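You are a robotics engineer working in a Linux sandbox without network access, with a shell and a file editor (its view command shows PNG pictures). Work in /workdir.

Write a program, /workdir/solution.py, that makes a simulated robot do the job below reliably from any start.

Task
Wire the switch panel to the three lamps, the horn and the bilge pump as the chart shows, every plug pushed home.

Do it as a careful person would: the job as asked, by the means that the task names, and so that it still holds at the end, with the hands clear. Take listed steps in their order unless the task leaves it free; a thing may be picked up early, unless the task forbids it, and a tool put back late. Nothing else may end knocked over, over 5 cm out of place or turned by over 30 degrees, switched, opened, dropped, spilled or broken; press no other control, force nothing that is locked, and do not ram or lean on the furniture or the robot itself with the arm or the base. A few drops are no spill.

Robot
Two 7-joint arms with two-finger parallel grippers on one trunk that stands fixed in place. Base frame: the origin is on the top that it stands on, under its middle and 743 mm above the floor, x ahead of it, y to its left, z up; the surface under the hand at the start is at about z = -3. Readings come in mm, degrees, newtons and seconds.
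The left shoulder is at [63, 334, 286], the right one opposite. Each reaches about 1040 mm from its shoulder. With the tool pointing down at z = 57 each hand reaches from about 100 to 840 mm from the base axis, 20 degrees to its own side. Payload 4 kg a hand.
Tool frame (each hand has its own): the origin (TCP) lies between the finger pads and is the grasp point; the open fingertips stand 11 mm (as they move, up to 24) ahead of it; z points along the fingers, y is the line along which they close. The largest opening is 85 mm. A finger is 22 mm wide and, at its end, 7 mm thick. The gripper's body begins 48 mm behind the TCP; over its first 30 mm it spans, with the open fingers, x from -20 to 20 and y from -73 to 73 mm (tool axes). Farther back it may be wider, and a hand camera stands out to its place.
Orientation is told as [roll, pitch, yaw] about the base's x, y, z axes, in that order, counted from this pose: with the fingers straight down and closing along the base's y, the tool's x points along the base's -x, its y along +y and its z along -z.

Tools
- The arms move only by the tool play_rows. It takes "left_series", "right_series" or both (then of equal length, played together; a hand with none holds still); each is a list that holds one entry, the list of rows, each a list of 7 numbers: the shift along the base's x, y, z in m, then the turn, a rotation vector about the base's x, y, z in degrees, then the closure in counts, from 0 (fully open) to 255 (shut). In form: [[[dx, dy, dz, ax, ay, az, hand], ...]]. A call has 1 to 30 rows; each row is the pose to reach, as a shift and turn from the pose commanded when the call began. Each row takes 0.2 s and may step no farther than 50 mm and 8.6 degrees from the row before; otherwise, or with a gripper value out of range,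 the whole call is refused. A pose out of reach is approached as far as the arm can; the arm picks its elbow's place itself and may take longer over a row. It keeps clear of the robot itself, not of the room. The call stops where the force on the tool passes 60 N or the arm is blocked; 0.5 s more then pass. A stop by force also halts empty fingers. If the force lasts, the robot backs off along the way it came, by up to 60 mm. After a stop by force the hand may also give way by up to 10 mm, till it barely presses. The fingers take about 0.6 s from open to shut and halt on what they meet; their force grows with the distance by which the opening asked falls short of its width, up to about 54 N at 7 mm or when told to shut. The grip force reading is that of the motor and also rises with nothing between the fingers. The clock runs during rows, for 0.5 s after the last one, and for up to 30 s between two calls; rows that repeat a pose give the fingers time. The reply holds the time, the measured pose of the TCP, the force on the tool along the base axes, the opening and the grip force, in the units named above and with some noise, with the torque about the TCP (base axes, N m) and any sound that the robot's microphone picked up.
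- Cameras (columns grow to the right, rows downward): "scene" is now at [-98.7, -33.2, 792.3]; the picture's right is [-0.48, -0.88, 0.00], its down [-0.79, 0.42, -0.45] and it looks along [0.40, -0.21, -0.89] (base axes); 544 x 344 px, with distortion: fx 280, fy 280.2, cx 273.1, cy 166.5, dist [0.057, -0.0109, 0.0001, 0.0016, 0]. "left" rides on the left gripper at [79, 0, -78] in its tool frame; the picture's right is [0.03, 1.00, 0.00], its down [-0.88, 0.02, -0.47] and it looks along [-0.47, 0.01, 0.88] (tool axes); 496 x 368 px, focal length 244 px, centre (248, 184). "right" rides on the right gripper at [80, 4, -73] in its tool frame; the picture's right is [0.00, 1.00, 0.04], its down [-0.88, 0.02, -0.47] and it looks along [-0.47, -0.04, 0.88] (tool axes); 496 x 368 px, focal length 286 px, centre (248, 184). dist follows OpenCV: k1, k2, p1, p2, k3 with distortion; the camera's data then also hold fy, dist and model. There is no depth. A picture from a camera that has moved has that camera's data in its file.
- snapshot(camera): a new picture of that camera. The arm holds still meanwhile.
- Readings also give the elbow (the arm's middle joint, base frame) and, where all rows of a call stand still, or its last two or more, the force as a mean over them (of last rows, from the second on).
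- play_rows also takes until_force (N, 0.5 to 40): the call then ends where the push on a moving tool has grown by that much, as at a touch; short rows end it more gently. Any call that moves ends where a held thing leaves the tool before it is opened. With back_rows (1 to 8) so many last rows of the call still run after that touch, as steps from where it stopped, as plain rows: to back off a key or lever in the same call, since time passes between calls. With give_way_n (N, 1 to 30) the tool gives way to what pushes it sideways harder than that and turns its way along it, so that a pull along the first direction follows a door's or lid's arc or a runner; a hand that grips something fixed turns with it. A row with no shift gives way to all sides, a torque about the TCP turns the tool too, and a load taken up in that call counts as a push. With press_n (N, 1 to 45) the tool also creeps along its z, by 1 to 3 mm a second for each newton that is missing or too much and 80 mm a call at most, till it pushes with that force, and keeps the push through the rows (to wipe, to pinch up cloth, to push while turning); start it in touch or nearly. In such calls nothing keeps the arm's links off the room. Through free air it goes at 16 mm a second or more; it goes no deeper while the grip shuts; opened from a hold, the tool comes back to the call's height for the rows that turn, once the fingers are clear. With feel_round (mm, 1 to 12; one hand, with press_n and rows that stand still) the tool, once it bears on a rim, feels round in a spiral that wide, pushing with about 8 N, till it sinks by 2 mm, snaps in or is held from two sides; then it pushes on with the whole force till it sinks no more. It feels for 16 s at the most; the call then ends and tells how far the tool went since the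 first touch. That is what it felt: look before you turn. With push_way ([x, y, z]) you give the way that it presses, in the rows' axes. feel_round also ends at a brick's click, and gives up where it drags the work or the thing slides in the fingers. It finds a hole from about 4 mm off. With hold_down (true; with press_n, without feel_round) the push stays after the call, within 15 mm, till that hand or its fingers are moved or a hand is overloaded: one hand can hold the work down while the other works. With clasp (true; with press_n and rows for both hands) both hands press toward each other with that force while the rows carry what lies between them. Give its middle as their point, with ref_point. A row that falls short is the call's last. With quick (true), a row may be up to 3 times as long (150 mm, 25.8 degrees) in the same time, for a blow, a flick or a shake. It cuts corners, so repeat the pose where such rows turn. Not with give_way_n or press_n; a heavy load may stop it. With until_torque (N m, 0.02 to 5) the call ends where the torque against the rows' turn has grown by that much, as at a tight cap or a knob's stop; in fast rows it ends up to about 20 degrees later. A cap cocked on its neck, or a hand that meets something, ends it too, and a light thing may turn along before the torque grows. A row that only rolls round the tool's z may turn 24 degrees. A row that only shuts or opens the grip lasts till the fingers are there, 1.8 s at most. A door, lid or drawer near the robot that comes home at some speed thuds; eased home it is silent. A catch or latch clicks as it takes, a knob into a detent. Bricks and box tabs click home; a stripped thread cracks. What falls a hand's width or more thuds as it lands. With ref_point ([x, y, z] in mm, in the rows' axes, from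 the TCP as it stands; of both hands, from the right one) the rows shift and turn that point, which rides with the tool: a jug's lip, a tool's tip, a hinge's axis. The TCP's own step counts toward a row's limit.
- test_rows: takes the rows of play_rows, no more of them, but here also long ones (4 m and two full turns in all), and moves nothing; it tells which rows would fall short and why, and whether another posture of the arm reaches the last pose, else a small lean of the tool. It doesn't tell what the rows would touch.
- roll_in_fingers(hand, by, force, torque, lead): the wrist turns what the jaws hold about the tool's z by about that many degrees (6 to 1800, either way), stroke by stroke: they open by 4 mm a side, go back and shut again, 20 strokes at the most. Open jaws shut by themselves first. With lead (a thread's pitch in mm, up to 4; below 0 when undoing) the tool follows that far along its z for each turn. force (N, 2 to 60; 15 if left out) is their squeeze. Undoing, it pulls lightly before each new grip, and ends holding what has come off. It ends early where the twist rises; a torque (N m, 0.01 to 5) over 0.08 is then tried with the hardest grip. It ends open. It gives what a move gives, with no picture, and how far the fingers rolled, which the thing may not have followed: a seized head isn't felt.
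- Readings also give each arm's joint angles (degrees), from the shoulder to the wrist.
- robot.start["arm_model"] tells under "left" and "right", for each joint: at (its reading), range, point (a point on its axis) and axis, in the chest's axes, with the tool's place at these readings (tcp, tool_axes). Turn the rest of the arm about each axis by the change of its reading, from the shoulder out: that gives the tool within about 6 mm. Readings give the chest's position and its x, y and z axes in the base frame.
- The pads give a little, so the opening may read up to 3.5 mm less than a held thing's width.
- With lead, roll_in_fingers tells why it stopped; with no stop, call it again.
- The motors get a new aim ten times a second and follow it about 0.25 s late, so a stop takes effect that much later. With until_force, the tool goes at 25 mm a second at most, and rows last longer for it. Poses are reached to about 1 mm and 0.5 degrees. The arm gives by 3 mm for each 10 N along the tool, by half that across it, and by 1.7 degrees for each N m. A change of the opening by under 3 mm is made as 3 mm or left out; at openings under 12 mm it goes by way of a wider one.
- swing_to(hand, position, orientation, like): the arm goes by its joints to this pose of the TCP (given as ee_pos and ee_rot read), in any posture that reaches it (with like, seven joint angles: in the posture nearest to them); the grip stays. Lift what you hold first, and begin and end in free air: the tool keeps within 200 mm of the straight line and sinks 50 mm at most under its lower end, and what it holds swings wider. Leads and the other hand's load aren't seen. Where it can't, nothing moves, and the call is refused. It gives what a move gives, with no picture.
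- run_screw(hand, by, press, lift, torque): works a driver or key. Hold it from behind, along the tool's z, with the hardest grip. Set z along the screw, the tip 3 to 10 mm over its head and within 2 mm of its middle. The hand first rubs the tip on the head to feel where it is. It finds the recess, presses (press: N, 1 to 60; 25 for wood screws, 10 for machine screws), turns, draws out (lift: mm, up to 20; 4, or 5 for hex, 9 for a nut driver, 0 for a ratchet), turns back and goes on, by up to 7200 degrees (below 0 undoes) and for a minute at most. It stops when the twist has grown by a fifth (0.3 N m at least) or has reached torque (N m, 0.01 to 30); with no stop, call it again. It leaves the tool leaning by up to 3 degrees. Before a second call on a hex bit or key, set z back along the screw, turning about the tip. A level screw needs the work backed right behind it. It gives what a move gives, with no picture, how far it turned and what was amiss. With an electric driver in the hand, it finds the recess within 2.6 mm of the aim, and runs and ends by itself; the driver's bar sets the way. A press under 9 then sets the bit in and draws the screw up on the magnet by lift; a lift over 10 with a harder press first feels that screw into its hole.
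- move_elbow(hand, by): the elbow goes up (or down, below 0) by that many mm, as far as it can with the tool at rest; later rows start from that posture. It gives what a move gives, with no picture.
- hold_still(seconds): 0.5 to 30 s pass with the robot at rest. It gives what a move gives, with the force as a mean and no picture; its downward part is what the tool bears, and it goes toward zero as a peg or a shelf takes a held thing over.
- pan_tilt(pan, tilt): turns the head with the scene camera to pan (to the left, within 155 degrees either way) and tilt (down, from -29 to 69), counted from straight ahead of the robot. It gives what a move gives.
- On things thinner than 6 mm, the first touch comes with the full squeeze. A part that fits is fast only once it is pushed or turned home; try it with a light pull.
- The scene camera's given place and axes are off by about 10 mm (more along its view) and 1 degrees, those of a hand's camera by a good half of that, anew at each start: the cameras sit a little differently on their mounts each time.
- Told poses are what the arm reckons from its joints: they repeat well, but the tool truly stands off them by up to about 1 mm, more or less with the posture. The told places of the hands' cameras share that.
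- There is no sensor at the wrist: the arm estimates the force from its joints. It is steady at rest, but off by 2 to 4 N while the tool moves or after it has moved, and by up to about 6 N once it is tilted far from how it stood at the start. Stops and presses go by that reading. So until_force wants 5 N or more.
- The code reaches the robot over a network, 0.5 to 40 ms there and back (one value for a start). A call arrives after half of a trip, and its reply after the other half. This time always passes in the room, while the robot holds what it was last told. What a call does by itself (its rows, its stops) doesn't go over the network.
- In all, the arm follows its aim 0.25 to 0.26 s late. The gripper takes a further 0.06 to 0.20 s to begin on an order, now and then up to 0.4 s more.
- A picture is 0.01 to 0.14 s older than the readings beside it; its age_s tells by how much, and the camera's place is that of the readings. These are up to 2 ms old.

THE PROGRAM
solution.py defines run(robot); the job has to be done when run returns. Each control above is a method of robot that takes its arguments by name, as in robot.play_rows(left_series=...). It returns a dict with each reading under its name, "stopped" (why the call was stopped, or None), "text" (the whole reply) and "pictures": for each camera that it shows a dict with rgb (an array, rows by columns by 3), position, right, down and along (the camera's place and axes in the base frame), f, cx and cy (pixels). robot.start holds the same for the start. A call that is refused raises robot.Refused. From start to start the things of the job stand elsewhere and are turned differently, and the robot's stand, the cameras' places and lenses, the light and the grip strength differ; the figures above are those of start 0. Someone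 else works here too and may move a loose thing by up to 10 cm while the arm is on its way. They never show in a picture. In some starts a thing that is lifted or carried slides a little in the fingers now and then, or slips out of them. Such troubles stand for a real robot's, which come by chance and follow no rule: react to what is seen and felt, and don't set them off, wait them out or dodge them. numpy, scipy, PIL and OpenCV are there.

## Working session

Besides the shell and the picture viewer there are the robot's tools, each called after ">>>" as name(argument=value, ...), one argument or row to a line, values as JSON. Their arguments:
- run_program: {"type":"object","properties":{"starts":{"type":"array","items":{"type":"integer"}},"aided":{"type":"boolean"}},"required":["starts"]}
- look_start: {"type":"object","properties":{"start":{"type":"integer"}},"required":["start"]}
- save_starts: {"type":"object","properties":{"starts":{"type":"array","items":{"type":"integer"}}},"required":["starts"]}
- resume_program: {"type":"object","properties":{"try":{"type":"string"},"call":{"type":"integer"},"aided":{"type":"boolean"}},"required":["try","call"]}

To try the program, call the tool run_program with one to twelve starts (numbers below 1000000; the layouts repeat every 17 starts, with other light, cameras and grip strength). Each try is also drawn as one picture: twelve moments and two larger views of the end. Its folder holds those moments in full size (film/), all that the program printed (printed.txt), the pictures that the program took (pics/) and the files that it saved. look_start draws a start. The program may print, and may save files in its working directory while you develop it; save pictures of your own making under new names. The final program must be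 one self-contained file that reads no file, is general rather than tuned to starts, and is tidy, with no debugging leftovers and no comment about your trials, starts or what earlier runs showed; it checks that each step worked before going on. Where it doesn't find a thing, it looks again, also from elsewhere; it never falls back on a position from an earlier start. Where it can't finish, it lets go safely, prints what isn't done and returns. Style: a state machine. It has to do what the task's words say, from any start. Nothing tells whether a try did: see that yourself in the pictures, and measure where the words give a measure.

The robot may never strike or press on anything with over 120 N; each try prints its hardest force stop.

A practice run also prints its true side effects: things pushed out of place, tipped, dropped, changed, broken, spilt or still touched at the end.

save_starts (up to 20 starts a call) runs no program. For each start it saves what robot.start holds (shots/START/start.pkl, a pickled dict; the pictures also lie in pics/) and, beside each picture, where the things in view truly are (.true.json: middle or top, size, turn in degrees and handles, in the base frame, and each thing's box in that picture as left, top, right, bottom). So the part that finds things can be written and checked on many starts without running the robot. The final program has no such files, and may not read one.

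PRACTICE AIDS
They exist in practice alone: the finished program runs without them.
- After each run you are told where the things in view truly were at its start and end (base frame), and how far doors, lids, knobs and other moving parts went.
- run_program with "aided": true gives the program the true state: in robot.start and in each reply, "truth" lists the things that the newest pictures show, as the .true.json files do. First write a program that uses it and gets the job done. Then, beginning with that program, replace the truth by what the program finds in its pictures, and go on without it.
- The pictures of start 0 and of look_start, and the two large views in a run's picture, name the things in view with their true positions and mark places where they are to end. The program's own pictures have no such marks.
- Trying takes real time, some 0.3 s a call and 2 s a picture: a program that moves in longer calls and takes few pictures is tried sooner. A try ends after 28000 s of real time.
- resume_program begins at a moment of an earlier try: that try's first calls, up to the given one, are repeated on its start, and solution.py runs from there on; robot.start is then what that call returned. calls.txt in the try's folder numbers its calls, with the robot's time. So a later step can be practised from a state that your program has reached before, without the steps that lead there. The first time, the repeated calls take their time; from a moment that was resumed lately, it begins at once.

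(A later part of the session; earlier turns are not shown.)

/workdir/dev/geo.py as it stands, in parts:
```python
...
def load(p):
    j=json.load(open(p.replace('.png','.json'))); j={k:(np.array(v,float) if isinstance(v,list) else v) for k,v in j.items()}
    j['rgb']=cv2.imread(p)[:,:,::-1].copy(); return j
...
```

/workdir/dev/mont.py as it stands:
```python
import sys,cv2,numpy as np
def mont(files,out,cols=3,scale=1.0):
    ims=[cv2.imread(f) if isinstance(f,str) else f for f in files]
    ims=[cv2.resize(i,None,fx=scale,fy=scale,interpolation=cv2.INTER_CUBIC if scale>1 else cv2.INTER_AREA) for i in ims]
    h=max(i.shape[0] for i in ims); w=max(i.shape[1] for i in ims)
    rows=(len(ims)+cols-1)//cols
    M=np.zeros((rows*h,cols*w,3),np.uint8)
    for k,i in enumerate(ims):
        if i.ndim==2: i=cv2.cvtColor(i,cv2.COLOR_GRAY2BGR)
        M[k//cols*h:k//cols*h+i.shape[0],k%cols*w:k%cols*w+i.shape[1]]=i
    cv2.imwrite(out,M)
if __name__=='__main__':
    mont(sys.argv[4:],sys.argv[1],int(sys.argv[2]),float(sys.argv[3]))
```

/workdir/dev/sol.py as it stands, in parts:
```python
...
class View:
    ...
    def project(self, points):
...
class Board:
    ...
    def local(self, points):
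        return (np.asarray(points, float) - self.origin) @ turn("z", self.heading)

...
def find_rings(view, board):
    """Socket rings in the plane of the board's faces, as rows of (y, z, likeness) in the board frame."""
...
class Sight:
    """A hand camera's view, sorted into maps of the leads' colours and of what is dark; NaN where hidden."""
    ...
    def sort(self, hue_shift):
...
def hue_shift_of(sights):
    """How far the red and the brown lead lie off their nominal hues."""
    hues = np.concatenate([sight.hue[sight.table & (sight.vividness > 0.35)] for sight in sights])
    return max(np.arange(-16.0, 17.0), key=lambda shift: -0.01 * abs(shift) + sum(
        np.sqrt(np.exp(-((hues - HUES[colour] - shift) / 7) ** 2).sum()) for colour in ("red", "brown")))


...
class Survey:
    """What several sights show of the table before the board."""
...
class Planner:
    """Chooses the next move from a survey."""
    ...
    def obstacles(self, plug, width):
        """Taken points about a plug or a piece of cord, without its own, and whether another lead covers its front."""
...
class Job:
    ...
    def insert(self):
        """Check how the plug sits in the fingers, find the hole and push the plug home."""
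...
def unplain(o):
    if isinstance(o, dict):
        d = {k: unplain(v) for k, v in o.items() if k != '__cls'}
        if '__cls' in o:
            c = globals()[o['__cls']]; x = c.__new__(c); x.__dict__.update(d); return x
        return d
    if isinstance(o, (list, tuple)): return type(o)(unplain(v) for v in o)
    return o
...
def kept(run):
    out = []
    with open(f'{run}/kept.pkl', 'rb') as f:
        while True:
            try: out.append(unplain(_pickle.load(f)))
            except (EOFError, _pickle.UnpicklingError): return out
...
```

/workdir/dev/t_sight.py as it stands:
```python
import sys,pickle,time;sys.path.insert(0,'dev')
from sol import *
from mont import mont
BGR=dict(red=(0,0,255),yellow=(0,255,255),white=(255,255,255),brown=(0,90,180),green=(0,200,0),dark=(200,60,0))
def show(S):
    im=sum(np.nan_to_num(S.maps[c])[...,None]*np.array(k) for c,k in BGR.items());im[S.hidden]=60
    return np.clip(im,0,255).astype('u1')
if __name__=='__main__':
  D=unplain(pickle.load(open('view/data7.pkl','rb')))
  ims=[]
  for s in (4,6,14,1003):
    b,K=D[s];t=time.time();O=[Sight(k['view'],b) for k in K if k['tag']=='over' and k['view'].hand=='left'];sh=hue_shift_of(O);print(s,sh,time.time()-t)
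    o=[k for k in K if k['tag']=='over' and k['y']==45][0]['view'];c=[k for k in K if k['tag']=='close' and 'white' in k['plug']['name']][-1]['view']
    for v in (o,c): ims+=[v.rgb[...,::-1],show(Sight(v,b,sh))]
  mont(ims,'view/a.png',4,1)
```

>>> run_program(
  starts=[1,4,10],
  aided=true,
)

```text
start 1: the program ran to its end; ended at 420 s after 235 calls; force stops 0; side effects: none; picture: runs/009_start1/film.png
truly, at the start (base frame, mm): red lead middle [287.0, 215.0, 2.0]; red plug middle [383.0, 262.0, 7.0], turned -81.0 degrees; red plug middle [393.0, 198.0, 7.0], turned -81.0 degrees; yellow lead middle [180.0, 334.0, 2.0]; yellow plug middle [286.0, 364.0, 7.0], turned -94.0 degrees; yellow plug middle [277.0, 303.0, 7.0], turned -77.0 degrees; white lead middle [259.0, -71.0, 2.0]; white plug middle [356.0, -16.0, 7.0], turned -70.0 degrees; white plug middle [353.0, -62.0, 7.0], turned -62.0 degrees; brown lead middle [224.0, -210.0, 2.0]; brown plug middle [343.0, -178.0, 7.0], turned -84.0 degrees; brown plug middle [303.0, -270.0, 7.0], turned -104.0 degrees; green lead middle [235.0, 104.0, 2.0]; green plug middle [356.0, 121.0, 7.0], turned -92.0 degrees; green plug middle [306.0, 33.0, 7.0], turned -121.0 degrees; wiring chart middle [654.0, 102.0, 148.0], turned -90.0 degrees
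truly, at the end (base frame, mm): red lead middle [287.0, 215.0, 2.0]; red plug middle [383.0, 262.0, 7.0], turned -81.0 degrees; red plug middle [393.0, 198.0, 7.0], turned -81.0 degrees; yellow lead middle [180.0, 334.0, 2.0]; yellow plug middle [286.0, 364.0, 7.0], turned -94.0 degrees; yellow plug middle [277.0, 303.0, 7.0], turned -77.0 degrees; white lead middle [259.0, -71.0, 2.0]; white plug middle [356.0, -16.0, 7.0], turned -70.0 degrees; white plug middle [353.0, -62.0, 7.0], turned -62.0 degrees; brown lead middle [224.0, -210.0, 2.0]; brown plug middle [343.0, -178.0, 7.0], turned -84.0 degrees; brown plug middle [303.0, -270.0, 7.0], turned -104.0 degrees; green lead middle [235.0, 104.0, 2.0]; green plug middle [356.0, 121.0, 7.0], turned -92.0 degrees; green plug middle [306.0, 33.0, 7.0], turned -121.0 degrees
calibrate: the panel's sockets are not where they were expected
calibrate: the panel's sockets are not where they were expected
calibrate: the panel's sockets are not where they were expected
calibrate: the panel's sockets are not where they were expected
calibrate: the panel's sockets are not where they were expected
calibrate: the panel's sockets are not where they were expected
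calibrate: the panel's sockets are not where they were expected
calibrate: the panel's sockets are not where they were expected
calibrate: the panel's sockets are not where they were expected
calibrate: the panel's sockets are not where they were expected
calibrate: the panel's sockets are not where they were expected
calibrate: the panel's sockets are not where they were expected
calibrate: the panel's sockets are not where they were expected
calibrate: the panel's sockets are not where they were expected
calibrate: the panel's sockets are not where they were expected
calibrate: the panel's sockets are not where they were expected
calibrate: the panel's sockets are not where they were expected
calibrate: the panel's sockets are not where they were expected
calibrate: the panel's sockets are not where they were expected
calibrate: the panel's sockets are not where they were expected
calibrate: the panel's sockets are not where they were expected
calibrate: the panel's sockets are not where they were expected
calibrate: the panel's sockets are not where they were expected
calibrate: the panel's sockets are not where they were expected
calibrate: the panel's sockets are not where they were expected
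calibrate: the panel's sockets are not where they were expected
Not done: the red, yellow, white, brown, green lead.

start 4: the program ran to its end; ended at 231 s after 248 calls; force stops 0; side effects: none; picture: runs/009_start4/film.png
truly, at the start (base frame, mm): red lead middle [646.0, 227.0, -4.0]; red plug middle [719.0, 143.0, 0.0], turned -164.0 degrees; red plug middle [586.0, 112.0, 0.0], turned 164.0 degrees; yellow lead middle [754.0, 263.0, -4.0]; yellow plug middle [805.0, 190.0, 0.0], turned -161.0 degrees; yellow plug middle [759.0, 143.0, 0.0], turned -170.0 degrees; white lead middle [341.0, 106.0, -4.0]; white plug middle [404.0, 5.0, 0.0], turned -160.0 degrees; white plug middle [331.0, 13.0, 0.0], turned -160.0 degrees; brown lead middle [211.0, 114.0, -4.0]; brown plug middle [250.0, 8.0, 0.0], turned -173.0 degrees; brown plug middle [195.0, 17.0, 0.0], turned -170.0 degrees; green lead middle [413.0, 192.0, -4.0]; green plug middle [510.0, 125.0, 0.0], turned -138.0 degrees; green plug middle [454.0, 112.0, 0.0], turned -127.0 degrees; wiring chart middle [605.0, -220.0, 142.0], turned -167.0 degrees
truly, at the end (base frame, mm): red lead middle [646.0, 227.0, -4.0]; red plug middle [719.0, 143.0, 0.0], turned -164.0 degrees; red plug middle [586.0, 112.0, 0.0], turned 164.0 degrees; yellow lead middle [754.0, 263.0, -4.0]; yellow plug middle [805.0, 190.0, 0.0], turned -161.0 degrees; yellow plug middle [759.0, 143.0, 0.0], turned -170.0 degrees; white lead middle [341.0, 106.0, -4.0]; white plug middle [404.0, 5.0, 0.0], turned -160.0 degrees; white plug middle [331.0, 13.0, 0.0], turned -160.0 degrees; brown lead middle [211.0, 114.0, -4.0]; brown plug middle [250.0, 8.0, 0.0], turned -173.0 degrees; brown plug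 middle [195.0, 17.0, 0.0], turned -170.0 degrees; green lead middle [413.0, 192.0, -4.0]; green plug middle [510.0, 125.0, 0.0], turned -138.0 degrees; green plug middle [454.0, 112.0, 0.0], turned -127.0 degrees; wiring chart middle [605.0, -220.0, 142.0], turned -167.0 degrees
read_chart: a socket's label is hidden
read_chart: a socket's label is hidden
read_chart: a socket's label is hidden
read_chart: a socket's label is hidden
read_chart: a socket's label is hidden
read_chart: a socket's label is hidden
read_chart: a socket's label is hidden
read_chart: a socket's label is hidden
read_chart: a socket's label is hidden
read_chart: a socket's label is hidden
read_chart: a socket's label is hidden
read_chart: a socket's label is hidden
read_chart: a socket's label is hidden
read_chart: a socket's label is hidden
read_chart: a socket's label is hidden
read_chart: a socket's label is hidden
read_chart: a socket's label is hidden
read_chart: a socket's label is hidden
read_chart: a socket's label is hidden
read_chart: a socket's label is hidden
read_chart: a socket's label is hidden
read_chart: a socket's label is hidden
read_chart: a socket's label is hidden
read_chart: a socket's label is hidden
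read_chart: a socket's label is hidden
read_chart: a socket's label is hidden
Not done: the red, yellow, white, brown, green lead.

start 10: the program ran to its end; ended at 282 s after 258 calls; force stops 0; side effects: none; picture: runs/009_start10/film.png
truly, at the start (base frame, mm): red lead middle [208.0, 155.0, 3.0]; red plug middle [300.0, 99.0, 6.0], turned -134.0 degrees; red plug middle [267.0, 72.0, 5.0], turned -128.0 degrees; yellow lead middle [269.0, 212.0, 1.0]; yellow plug middle [359.0, 243.0, 5.0], turned -91.0 degrees; yellow plug middle [377.0, 210.0, 5.0], turned -75.0 degrees; white lead middle [241.0, -110.0, 1.0]; white plug middle [355.0, -92.0, 5.0], turned -97.0 degrees; white plug middle [328.0, -175.0, 5.0], turned -109.0 degrees; brown lead middle [267.0, -277.0, 1.0]; brown plug middle [375.0, -257.0, 5.0], turned -100.0 degrees; brown plug middle [354.0, -359.0, 5.0], turned -121.0 degrees; green lead middle [272.0, 11.0, 1.0]; green plug middle [380.0, 24.0, 5.0], turned -102.0 degrees; green plug middle [367.0, -38.0, 5.0], turned -102.0 degrees; wiring chart middle [666.0, -45.0, 161.0], turned -92.0 degrees
truly, at the end (base frame, mm): red lead middle [208.0, 155.0, 3.0]; red plug middle [300.0, 99.0, 6.0], turned -134.0 degrees; red plug middle [267.0, 72.0, 5.0], turned -128.0 degrees; yellow lead middle [269.0, 212.0, 1.0]; yellow plug middle [359.0, 243.0, 5.0], turned -91.0 degrees; yellow plug middle [377.0, 210.0, 5.0], turned -75.0 degrees; white lead middle [241.0, -110.0, 1.0]; white plug middle [355.0, -92.0, 5.0], turned -97.0 degrees; white plug middle [328.0, -175.0, 5.0], turned -109.0 degrees; brown lead middle [267.0, -277.0, 1.0]; brown plug middle [375.0, -257.0, 5.0], turned -100.0 degrees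; brown plug middle [354.0, -359.0, 5.0], turned -121.0 degrees; green lead middle [272.0, 11.0, 1.0]; green plug middle [380.0, 24.0, 5.0], turned -102.0 degrees; green plug middle [367.0, -38.0, 5.0], turned -102.0 degrees
read_chart: a socket's label is hidden
read_chart: a socket's label is hidden
read_chart: a socket's label is hidden
read_chart: a socket's label is hidden
read_chart: a socket's label is hidden
read_chart: a socket's label is hidden
read_chart: a socket's label is hidden
read_chart: a socket's label is hidden
read_chart: a socket's label is hidden
read_chart: a socket's label is hidden
read_chart: a socket's label is hidden
read_chart: a socket's label is hidden
read_chart: a socket's label is hidden
read_chart: a socket's label is hidden
read_chart: a socket's label is hidden
read_chart: a socket's label is hidden
read_chart: a socket's label is hidden
read_chart: a socket's label is hidden
read_chart: a socket's label is hidden
read_chart: a socket's label is hidden
read_chart: a socket's label is hidden
read_chart: a socket's label is hidden
read_chart: a socket's label is hidden
read_chart: a socket's label is hidden
read_chart: a socket's label is hidden
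read_chart: a socket's label is hidden
Not done: the red, yellow, white, brown, green lead.
```

```bash
cd /workdir && grep -m3 sockets runs/009_start1/log.txt; grep -h " board" runs/009_start*/log.txt; cat > dev/t_p3.py <<'E'
import sys,pickle,time;sys.path.insert(0,'dev')
from sol import *
from mont import mont
from t_sight import show
D=unplain(pickle.load(open('view/data7.pkl','rb')));ims=[]
k=[k for k in kept('runs/009_start1') if k['tag']=='socket'][0];v,b=k['view'],k['board'];print(b.origin,b.heading,find_rings(v,b)*(1,1,10))
ims.append(cv2.resize(v.rgb[...,::-1],(320,238)))
for s,loc in ((4,(-128,55)),(6,(-110,185)),(8,(-85,120)),(10,(-126,171)),(10,(-48,-283)),(10,(-51,37)),(1003,(-40,34))):
    b,K=D[s];O=[Sight(k['view'],b) for k in K if k['tag']=='over'];sh=hue_shift_of(O)
    for o in O:o.sort(sh)
    S=Survey(O,b,[]);P=Planner(S,[],{},{},[]);p=min(S.plugs,key=lambda p:np.linalg.norm(b.local(p.position)[:2]-loc));pts,c=P.obstacles(p,15.4)
    L=(pts-p.position)@p.frame;L=L[(abs(L[:,0]+4)<12)&(abs(L[:,1])<21)];print(s,len(L),L[::max(1,len(L)//4)].round().tolist())
    o=min(O,key=lambda o:np.linalg.norm(o.view.position-p.position));x,y=o.view.project(p.position).astype(int)
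    im=cv2.resize(o.view.rgb[y-40:y+40,x-40:x+40,::-1],None,fx=4,fy=4)
    for q in (o.view.project(pts)-(x-40,y-40)+.5)*4:cv2.circle(im,tuple(q.astype(int)),1,(255,0,0),-1)
    ims.append(im)
mont(ims,'view/a.png',4,1)
E
python3 dev/t_p3.py
```

```text
 sockets [1, 2, 3, 4, 8]
TROUBLE the panel's sockets are not where they were expected
 sockets [1, 2, 3, 4, 8]
 board [415.  -77.4  -2.5] -2.8386080773227107 1.0224896315812024 0.048063232570409925 {'left': array([-1.8,  1.3,  6. ,  0.2, -0.4, -0.2]), 'right': array([-0.7,  3.4,  1.6, -0.1,  0.4,  0.3])}
 board [487.7 -12.   -7. ] -75.46278592606238 0.9794803935588638 0.04522575926670437 {'left': array([ 2.6,  0.6, -9.8, -0.1, -0.5,  0.3]), 'right': array([0., 0., 0., 0., 0., 0.])}
[450.1  34.5  -5. ] -1.0 [[-210.3   22.5    6.9]
 [ -43.2   21.9    9.1]
 [ -98.7   22.1    9. ]
 [ 127.6   21.3    9. ]
 [  70.    21.6    9.1]
 [  13.1   21.7    9.2]]
4 40 [[-16.0, -7.0, 11.0], [-9.0, 9.0, 11.0], [2.0, -7.0, 11.0], [-10.0, -2.0, 18.0]]
6 28 [[-10.0, -21.0, 35.0], [-14.0, -20.0, 40.0], [-9.0, -18.0, 40.0], [-6.0, -16.0, 40.0]]
8 17 [[7.0, 21.0, 30.0], [6.0, 21.0, 35.0], [3.0, 21.0, 40.0], [6.0, 20.0, 40.0], [7.0, 21.0, 40.0]]
10 9 [[-12.0, -21.0, 35.0], [-15.0, -20.0, 40.0], [-13.0, -19.0, 40.0], [-12.0, -19.0, 40.0], [-9.0, -19.0, 40.0]]
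10 40 [[-15.0, -9.0, 15.0], [-8.0, 6.0, 14.0], [3.0, -9.0, 14.0], [-12.0, -4.0, 22.0]]
10 40 [[-14.0, -9.0, 15.0], [-7.0, 6.0, 15.0], [4.0, -9.0, 15.0], [-12.0, -4.0, 22.0]]
1003 0 []
```

View /workdir/view/a.png

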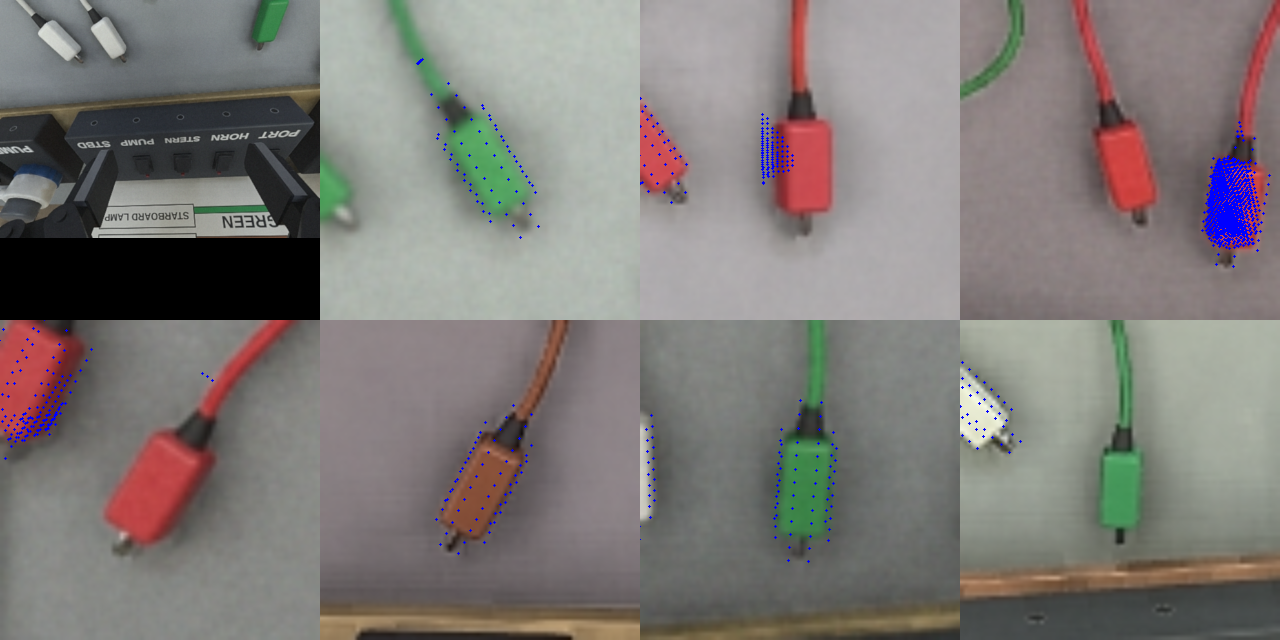

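```bash
cd /workdir && wc -l src/*.py dev/debug.py && cat src/00_head.py src/10_geometry.py src/20_arm.py
```

```text
   22 src/00_head.py
  133 src/10_geometry.py
  298 src/20_arm.py
  115 src/30_board.py
   70 src/35_sockets.py
   98 src/40_chart.py
  179 src/50_leads.py
  257 src/60_plan.py
  329 src/70_job.py
   61 dev/debug.py
 1562 total
"""Wire the switch panel to the lamps, the horn and the bilge pump as the chart shows.

Units are mm, degrees, newtons and seconds. The board frame has its origin on the table under
the middle of the panel's front face, x into the sockets, y to the left and z up.
"""
import enum
import functools
import itertools
from dataclasses import dataclass, field, replace

import cv2
import numpy as np
from scipy import ndimage, optimize
from scipy.spatial import cKDTree
from scipy.spatial.transform import Rotation

HANDS = ("left", "right")
COLOURS = ("red", "yellow", "white", "brown", "green")


class Trouble(Exception):
    """A step did not work."""


# ---------------------------------------------------------------------------- geometry

TOOL_DOWN = np.diag([-1.0, 1.0, -1.0])
UP = np.array([0.0, 0.0, 1.0])


def turn(axes, *angles):
    return Rotation.from_euler(axes, angles if len(angles) > 1 else angles[0], degrees=True).as_matrix()


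def tool_axes(heading, roll=0.0, pitch=0.0):
    """Tool orientation for a plug along `heading`: rolled about the plug, pitched about the pads."""
    return turn("ZXY", heading, roll, pitch) @ TOOL_DOWN


def wrap(angle):
    return (np.asarray(angle) + 180.0) % 360.0 - 180.0


def along(heading):
    return np.array([np.cos(np.radians(heading)), np.sin(np.radians(heading)), 0.0])


def heading_of(vector):
    return float(np.degrees(np.arctan2(vector[1], vector[0])))


def angle_between(axes_a, axes_b):
    return float(np.degrees(Rotation.from_matrix(axes_a @ axes_b.T).magnitude()))


def box(xs, ys, zs):
    return np.array(list(itertools.product(xs, ys, zs)), float)


def lattice(origin, row_step, column_step, rows, columns):
    """Points of a flat grid in space, rows by columns by 3."""
    return (np.asarray(origin, float) + np.arange(rows)[:, None, None] * np.asarray(row_step)
            + np.arange(columns)[None, :, None] * np.asarray(column_step))


def ramp(value, zero, one):
    return np.clip((value - zero) / (one - zero), 0.0, 1.0)


def fill_hull(canvas, pixels, value, smooth=False):
    hull = cv2.convexHull(np.round(np.clip(pixels, -8000, 8000) * 16).astype(np.int32))
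    cv2.fillConvexPoly(canvas, hull, value, cv2.LINE_AA if smooth else cv2.LINE_8, 4)


def climb(score, start, steps, halvings):
    """Pattern search for the highest score; returns the best parameters and their score."""
    best, steps = np.array(start, float), np.array(steps, float)
    top = score(best)
    for _ in range(halvings):
        for _ in range(12):
            before = top
            for index, sign in itertools.product(np.flatnonzero(steps), (1, -1)):
                trial = best.copy()
                trial[index] += sign * steps[index]
                value = score(trial)
                if value > top:
                    best, top = trial, value
            if top == before:
                break
        steps /= 2
    return best, top


@dataclass
class View:
    """A picture with its camera; the columns of `axes` are its right, down and along."""
    rgb: np.ndarray
    position: np.ndarray
    axes: np.ndarray
    focal: np.ndarray
    centre: np.ndarray
    dist: np.ndarray
    hand: str = None
    tcp: np.ndarray = None
    tool: np.ndarray = None
    gap: float = None

    @classmethod
    def of(cls, picture, **more):
        axes = np.column_stack([picture[key] for key in ("right", "down", "along")])
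        return cls(np.ascontiguousarray(picture["rgb"], np.uint8), np.array(picture["position"], float), axes,
                   np.array([picture["f"], picture.get("fy", picture["f"])], float),
                   np.array([picture["cx"], picture["cy"]], float) - 0.5,
                   np.array(picture.get("dist", np.zeros(5)), float), **more)

    def corrected(self, mount):
        """This view with the camera shifted and turned on its bracket by `mount` (tool axes)."""
        twist = Rotation.from_rotvec(self.tool @ mount[3:], degrees=True).as_matrix()
        return replace(self, position=self.position + self.tool @ mount[:3], axes=twist @ self.axes)

    def depth(self, points):
        return (points - self.position) @ self.axes[:, 2]

    def project(self, points):
        local = (points - self.position) @ self.axes
        flat = local[..., :2] / np.maximum(local[..., 2:], 1.0)
        if self.dist.any():
            k1, k2, p1, p2, k3 = self.dist
            x, y = flat[..., 0], flat[..., 1]
            r2 = np.minimum(x * x + y * y, 3.0)
            gain = 1 + r2 * (k1 + r2 * (k2 + r2 * k3))
            flat = np.stack([x * gain + 2 * p1 * x * y + p2 * (r2 + 2 * x * x),
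                             y * gain + 2 * p2 * x * y + p1 * (r2 + 2 * y * y)], -1)
        return flat * self.focal + self.centre

    def sample(self, image, points, outside=0.0):
        """Values of `image` (in this view's pixels) at a grid of points in space."""
        pixels = self.project(points).astype(np.float32).reshape(-1, points.shape[-2], 2)
        values = cv2.remap(image, pixels[..., 0], pixels[..., 1], cv2.INTER_LINEAR,
                           borderMode=cv2.BORDER_CONSTANT, borderValue=(outside,) * 4)
        return values.reshape(points.shape[:-1] + image.shape[2:])

    def outline(self, solids):
        """Mask of the pixels covered by convex solids, each given by its corners."""
        canvas = np.zeros(self.rgb.shape[:2], np.uint8)
        for corners in solids:
            depth = self.depth(corners)
            ahead = depth > 10
            if not ahead.any():
                continue
            near, far = corners[~ahead][:, None], corners[ahead][None]
            share = (10 - depth[~ahead][:, None]) / (depth[ahead][None] - depth[~ahead][:, None])
            cut = (near + share[..., None] * (far - near)).reshape(-1, 3)
            fill_hull(canvas, self.project(np.vstack([corners[ahead], cut])), 1)
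        return canvas > 0


# ---------------------------------------------------------------------------- the arms

SHOULDERS = {"left": np.array([60.0, 330.0, 286.0]), "right": np.array([60.0, -330.0, 286.0])}
UPPER_ARM, FOREARM, WRIST_TO_TCP = 421.0, 314.4, 309.6
WRIST_RANGE = (262.0, 715.0)
FULL_GAP = 85.0
ELBOW_OUT = 55.0


def finger_reach(gap):
    """How far the fingertips stand ahead of the TCP at this opening."""
    return float(np.interp(gap, (0, 15, 31, 52, 68, 85), (24.4, 24.4, 23.6, 20.8, 16.9, 11.0)))


def gripper_solids(tcp, tool, gap, margin=0.0):
    """The fingers and the gripper's body as convex solids."""
    half, tip = gap / 2, finger_reach(gap) + margin
    solids = [box((-38, 38), (-45, 45), (-140, -48 + margin))]
    for side in (-1, 1):
        def level(width, inner, outer, z):
            return box((-width - margin, width + margin), (side * (inner - margin), side * (outer + margin)), (z,))
        solids.append(np.vstack([level(11, half, half + 7, tip), level(11, half, half + 14, tip - 38)]))
        solids.append(np.vstack([level(14, half, half + 30, tip - 37), level(19, half / 3, 66, -72)]))
    return [tcp + corners @ tool.T for corners in solids]


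def robot_solids(readings):
    """The mast and both arms as generous convex solids."""
    ball = np.vstack([np.eye(3), -np.eye(3), box(*[(-0.6, 0.6)] * 3)])
    limbs = [(np.zeros(3), 200 * UP, 80), (np.array([-30.0, 0.0, 0.0]), np.array([-600.0, 0.0, 0.0]), 150)]
    for hand in HANDS:
        shoulder, elbow = SHOULDERS[hand], np.array(readings[hand + "_elbow"])
        tcp = np.array(readings[hand + "_ee_pos"])
        ahead = (turn("xyz", *readings[hand + "_ee_rot"]) @ TOOL_DOWN)[:, 2]
        wrist = tcp - WRIST_TO_TCP * ahead
        limbs += [(shoulder * (1, 1, 0), shoulder, 85), (shoulder, elbow, 65), (elbow, wrist, 60),
                  (wrist, tcp, 55), (tcp - 150 * ahead, tcp - 40 * ahead, 100)]
    return [np.vstack([a + radius * ball, b + radius * ball]) for a, b, radius in limbs]


def wrist_distance(hand, position, tool):
    return float(np.linalg.norm(position - WRIST_TO_TCP * tool[:, 2] - SHOULDERS[hand]))


def elbow_circle(wrist):
    """The circle on which the elbow can lie, from the shoulder: its middle, its top and its left."""
    distance = np.linalg.norm(wrist)
    line = wrist / distance
    foot = min((UPPER_ARM ** 2 - FOREARM ** 2 + distance ** 2) / (2 * distance), UPPER_ARM - 1)
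    top = UP - line * line[2]
    top *= np.sqrt(UPPER_ARM ** 2 - foot ** 2) / np.linalg.norm(top)
    return line * foot, top, np.cross(top, line)


def swivel_of(hand, readings):
    """How far the elbow is swung outward from its highest place."""
    tool = turn("xyz", *readings[hand + "_ee_rot"]) @ TOOL_DOWN
    _, top, left = elbow_circle(readings[hand + "_ee_pos"] - WRIST_TO_TCP * tool[:, 2] - SHOULDERS[hand])
    elbow = readings[hand + "_elbow"] - SHOULDERS[hand]
    return heading_of((elbow @ top, elbow @ left * np.sign(SHOULDERS[hand][1])))


def joints_for(hand, position, tool):
    """Approximate joint angles for a pose, with the elbow swung out and the wrist flipped."""
    if hand == "right":
        mirror = np.diag([1.0, -1.0, 1.0])
        position, tool = mirror @ position, mirror @ tool @ mirror
    wrist = position - WRIST_TO_TCP * tool[:, 2] - SHOULDERS["left"]
    middle, top, left = elbow_circle(wrist)
    elbow = middle + along(ELBOW_OUT)[:2] @ (top, left)
    q1, q2 = heading_of(elbow), np.degrees(np.arccos(elbow[2] / UPPER_ARM))
    forearm = turn("ZY", q1, q2).T @ (wrist - elbow)
    q3, q4 = heading_of(forearm), np.degrees(np.arccos(forearm[2] / np.linalg.norm(forearm)))
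    rest = (turn("ZY", q1, q2) @ turn("ZY", q3, q4)).T @ tool
    q5, q6 = heading_of(rest[:, 2]), np.degrees(np.arccos(np.clip(rest[2, 2], -1, 1)))
    q7 = heading_of((rest[2, 0], -rest[2, 1]))
    return wrap([-q1, q2, q3, q4, q5 + 180, -q6, q7 + 180])


@dataclass
class Pose:
    position: np.ndarray
    heading: float
    roll: float = 0.0
    pitch: float = 0.0

    @property
    def axes(self):
        return tool_axes(self.heading, self.roll, self.pitch)

    def shifted(self, by):
        return replace(self, position=self.position + by)

    def at_height(self, z):
        return replace(self, position=np.array([*self.position[:2], z]))


class Rig:
    """The robot and its latest readings."""

    def __init__(self, robot):
        self.robot = robot
        self.readings = dict(robot.start)
        self.sounds = ""

    def call(self, control, **arguments):
        try:
            reply = getattr(self.robot, control)(**arguments)
        except self.robot.Refused as refusal:
            raise Trouble(f"{control} was refused: {refusal}") from refusal
        if "clock" in reply:
            self.readings = reply
        self.sounds += str(reply.get("heard", ""))
        trace_call(control, arguments, reply)  # DEBUG
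        return reply

    def look_from_head(self):
        return View.of(self.call("snapshot", camera="scene")["pictures"]["scene"])

    def turn_head(self, target):
        line = target - np.array(self.robot.start["pictures"]["scene"]["position"])
        tilt = np.degrees(np.arctan2(-line[2], np.linalg.norm(line[:2])))
        self.call("pan_tilt", pan=heading_of(line), tilt=float(min(tilt, 68.0)))


class Arm:
    """One arm with its gripper and hand camera."""

    def __init__(self, rig, hand):
        self.rig, self.hand = rig, hand
        self.side = 1.0 if hand == "left" else -1.0
        self.shoulder = SHOULDERS[hand]
        self.asked_gap = FULL_GAP
        self.aim_position, self.aim_axes = self.position, self.axes
        self.pose = self.measured_pose()
        self.camera_place = (rig.robot.start["pictures"][hand]["position"] - self.position) @ self.axes

    def reading(self, name):
        return np.array(self.rig.readings[f"{self.hand}_{name}"], float)

    @property
    def position(self):
        return self.reading("ee_pos")

    @property
    def axes(self):
        return turn("xyz", *self.reading("ee_rot")) @ TOOL_DOWN

    @property
    def gap(self):
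        return float(self.reading("finger_gap"))

    @property
    def force(self):
        return self.reading("contact_force")

    @property
    def flipped(self):
        return self.reading("joint angles")[5] < 0

    def measured_pose(self):
        heading, roll, pitch = Rotation.from_matrix(self.axes @ TOOL_DOWN).as_euler("ZXY", degrees=True)
        return Pose(self.position, heading, roll, pitch)

    def wound(self, pose):
        """The same pose with its heading counted within the wrist's turning range."""
        middle = heading_of(pose.position - self.shoulder) - 25 * self.side
        return replace(pose, heading=middle + float(wrap(pose.heading - middle)))

    def reaches(self, pose):
        """Whether the wrist is in range and the hand and its camera clear the mast and both arm bases."""
        axes = pose.axes
        if not WRIST_RANGE[0] <= wrist_distance(self.hand, pose.position, axes) <= WRIST_RANGE[1]:
            return False
        rim = pose.position + np.array([(0, 50, -70), (0, -50, -70), (90, 0, -80), (55, 45, -165),
                                        (55, -45, -165), (-40, 0, -150)]) @ axes.T
        posts = np.array([SHOULDERS["left"][:2], SHOULDERS["right"][:2], (0.0, 0.0)])
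        return np.linalg.norm(rim[:, None, :2] - posts, axis=-1).min() > 85

    def leaned(self, pose):
        """The pose's axes, leaned just enough about the TCP to keep the wrist in range."""
        axes = pose.axes
        for _ in range(45):
            distance = wrist_distance(self.hand, pose.position, axes)
            missing = np.clip(distance, *WRIST_RANGE) - distance
            if abs(missing) < 0.2:
                break
            pivot = np.cross(pose.position - self.shoulder, axes[:, 2])
            angle = np.clip(missing / WRIST_TO_TCP, -0.02, 0.02)
            axes = Rotation.from_rotvec(pivot / np.linalg.norm(pivot) * angle).as_matrix() @ axes
        return axes

    def viewpoint(self, target, distance, heading, roll, pitch, off_axis):
        """A pose within reach, near these angles, whose camera sees `target` at `off_axis` from the tool's z."""
        sight = self.camera_place + distance * turn("y", -off_axis)[:, 2]
        changes = itertools.product((0, -20, 20, -40, 40), range(-42, 43, 6), range(-20, 21, 10))
        for change in sorted(changes, key=lambda change: np.linalg.norm(change)):
            angles = np.add((heading, roll, pitch), change)
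            pose = Pose(target - tool_axes(*angles) @ sight, *angles)
            if self.reaches(pose):
                return pose
        raise Trouble(f"the {self.hand} hand cannot look at that place")

    def route(self, poses, step, turn_step=7.0):
        """Steps of at most one row each through the poses, as (pose, axes)."""
        steps, last, last_axes = [], self.pose, self.aim_axes
        for pose in map(self.wound, poses):
            start = np.array([*last.position, last.heading, last.roll, last.pitch])
            change = np.array([*pose.position, pose.heading, pose.roll, pose.pitch]) - start
            count = int(np.ceil(max(np.linalg.norm(change[:3]) / step, np.linalg.norm(change[3:]) / turn_step, 1)))
            for share in np.arange(1, count + 1) / count:
                values = start + share * change
                last = Pose(values[:3], *values[3:])
                swing = Rotation.from_matrix(self.leaned(last) @ last_axes.T).as_rotvec(degrees=True)
                parts = max(int(np.ceil(np.linalg.norm(swing) / 8.2)), 1)
                before = steps[-1][0].position if steps else self.pose.position
                for part in np.arange(1, parts + 1) / parts:
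                    axes = Rotation.from_rotvec(swing * part, degrees=True).as_matrix() @ last_axes
                    steps.append((replace(last, position=before + part * (last.position - before)), axes))
                last_axes = steps[-1][1]
        return steps

    def series(self, steps):
        counts = 255 if self.asked_gap <= 0 else int(np.clip(round((85.4 - self.asked_gap) / 0.336), 0, 255))
        rows = [[*((pose.position - self.aim_position) / 1000).tolist(),
                 *Rotation.from_matrix(axes @ self.aim_axes.T).as_rotvec(degrees=True).tolist(), counts]
                for pose, axes in steps]
        return {self.hand + "_series": [rows]}

    def play(self, steps, **options):
        """Play up to 30 rows; True if the last one was reached with no stop."""
        reply = self.rig.call("play_rows", **self.series(steps), **options)
        self.pose, self.aim_axes = steps[-1]
        self.aim_position = self.pose.position
        if reply.get("stopped") or "out of reach" in reply["text"]:
            nearest = min(steps, key=lambda step: np.linalg.norm(step[0].position - self.position)
                          + angle_between(step[1], self.axes))[0]
            self.take_measured_pose(nearest.heading)
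            return False
        return True

    def take_measured_pose(self, near_heading):
        self.aim_position, self.aim_axes = self.position, self.axes
        pose = self.measured_pose()
        self.pose = replace(pose, heading=near_heading + float(wrap(pose.heading - near_heading)))

    def move(self, *poses, gap=None, step=40.0, **options):
        """Go through the poses; True if the last one was reached."""
        self.asked_gap = self.asked_gap if gap is None else gap
        steps = self.route(poses, step)
        if not all(self.play(steps[first:first + 30], **options) for first in range(0, len(steps), 30)):
            return False
        # Stops leave the robot's aim slightly off the one kept here; the readings pull it back.
        miss = self.position - self.aim_position
        twist = Rotation.from_matrix(self.axes @ self.aim_axes.T).as_rotvec()
        self.aim_position = self.aim_position + 0.35 * miss
        self.aim_axes = Rotation.from_rotvec(0.35 * twist).as_matrix() @ self.aim_axes
        return np.linalg.norm(miss) < 6

    def go(self, *poses, **options):
        if not self.move(*poses, **options):
            raise Trouble(f"the {self.hand} hand did not get there")

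    def travel(self, pose, floor, gap=None):
        """Go to a pose through free air, no lower than `floor` on the way across."""
        self.mind_elbow()
        way = [end.at_height(floor) for end in (self.pose, pose) if end.position[2] < floor]
        self.go(*way, pose, gap=gap)

    def mind_elbow(self):
        """Keep the elbow swung out, where all joints of the flipped wrist are far from their ends."""
        swivel = swivel_of(self.hand, self.rig.readings)
        if self.flipped and abs(swivel - ELBOW_OUT) > 16:
            _, top, _ = elbow_circle(self.position - WRIST_TO_TCP * self.axes[:, 2] - self.shoulder)
            by = top[2] * (along(ELBOW_OUT)[0] - along(swivel)[0])
            if abs(by) > 15 and swivel > 0:
                self.rig.call("move_elbow", hand=self.hand, by=float(by))

    def stay(self, rows, **options):
        return self.play([(replace(self.pose, position=self.aim_position), self.aim_axes)] * rows, **options)

    def set_gap(self, gap):
        self.asked_gap = gap
        self.stay(2)

    def swing(self, pose):
        """Go to a pose with the wrist flipped, so that it turns freely either way about plugs that point outward."""
        axes = pose.axes
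        self.rig.call("swing_to", hand=self.hand, position=pose.position.tolist(),
                      orientation=Rotation.from_matrix(axes @ TOOL_DOWN).as_euler("xyz", degrees=True).tolist(),
                      like=joints_for(self.hand, pose.position, axes).tolist())
        self.take_measured_pose(self.wound(pose).heading)

    def look(self):
        picture = self.rig.call("snapshot", camera=self.hand)["pictures"][self.hand]
        return View.of(picture, hand=self.hand, tcp=self.position, tool=self.axes, gap=self.gap)
```

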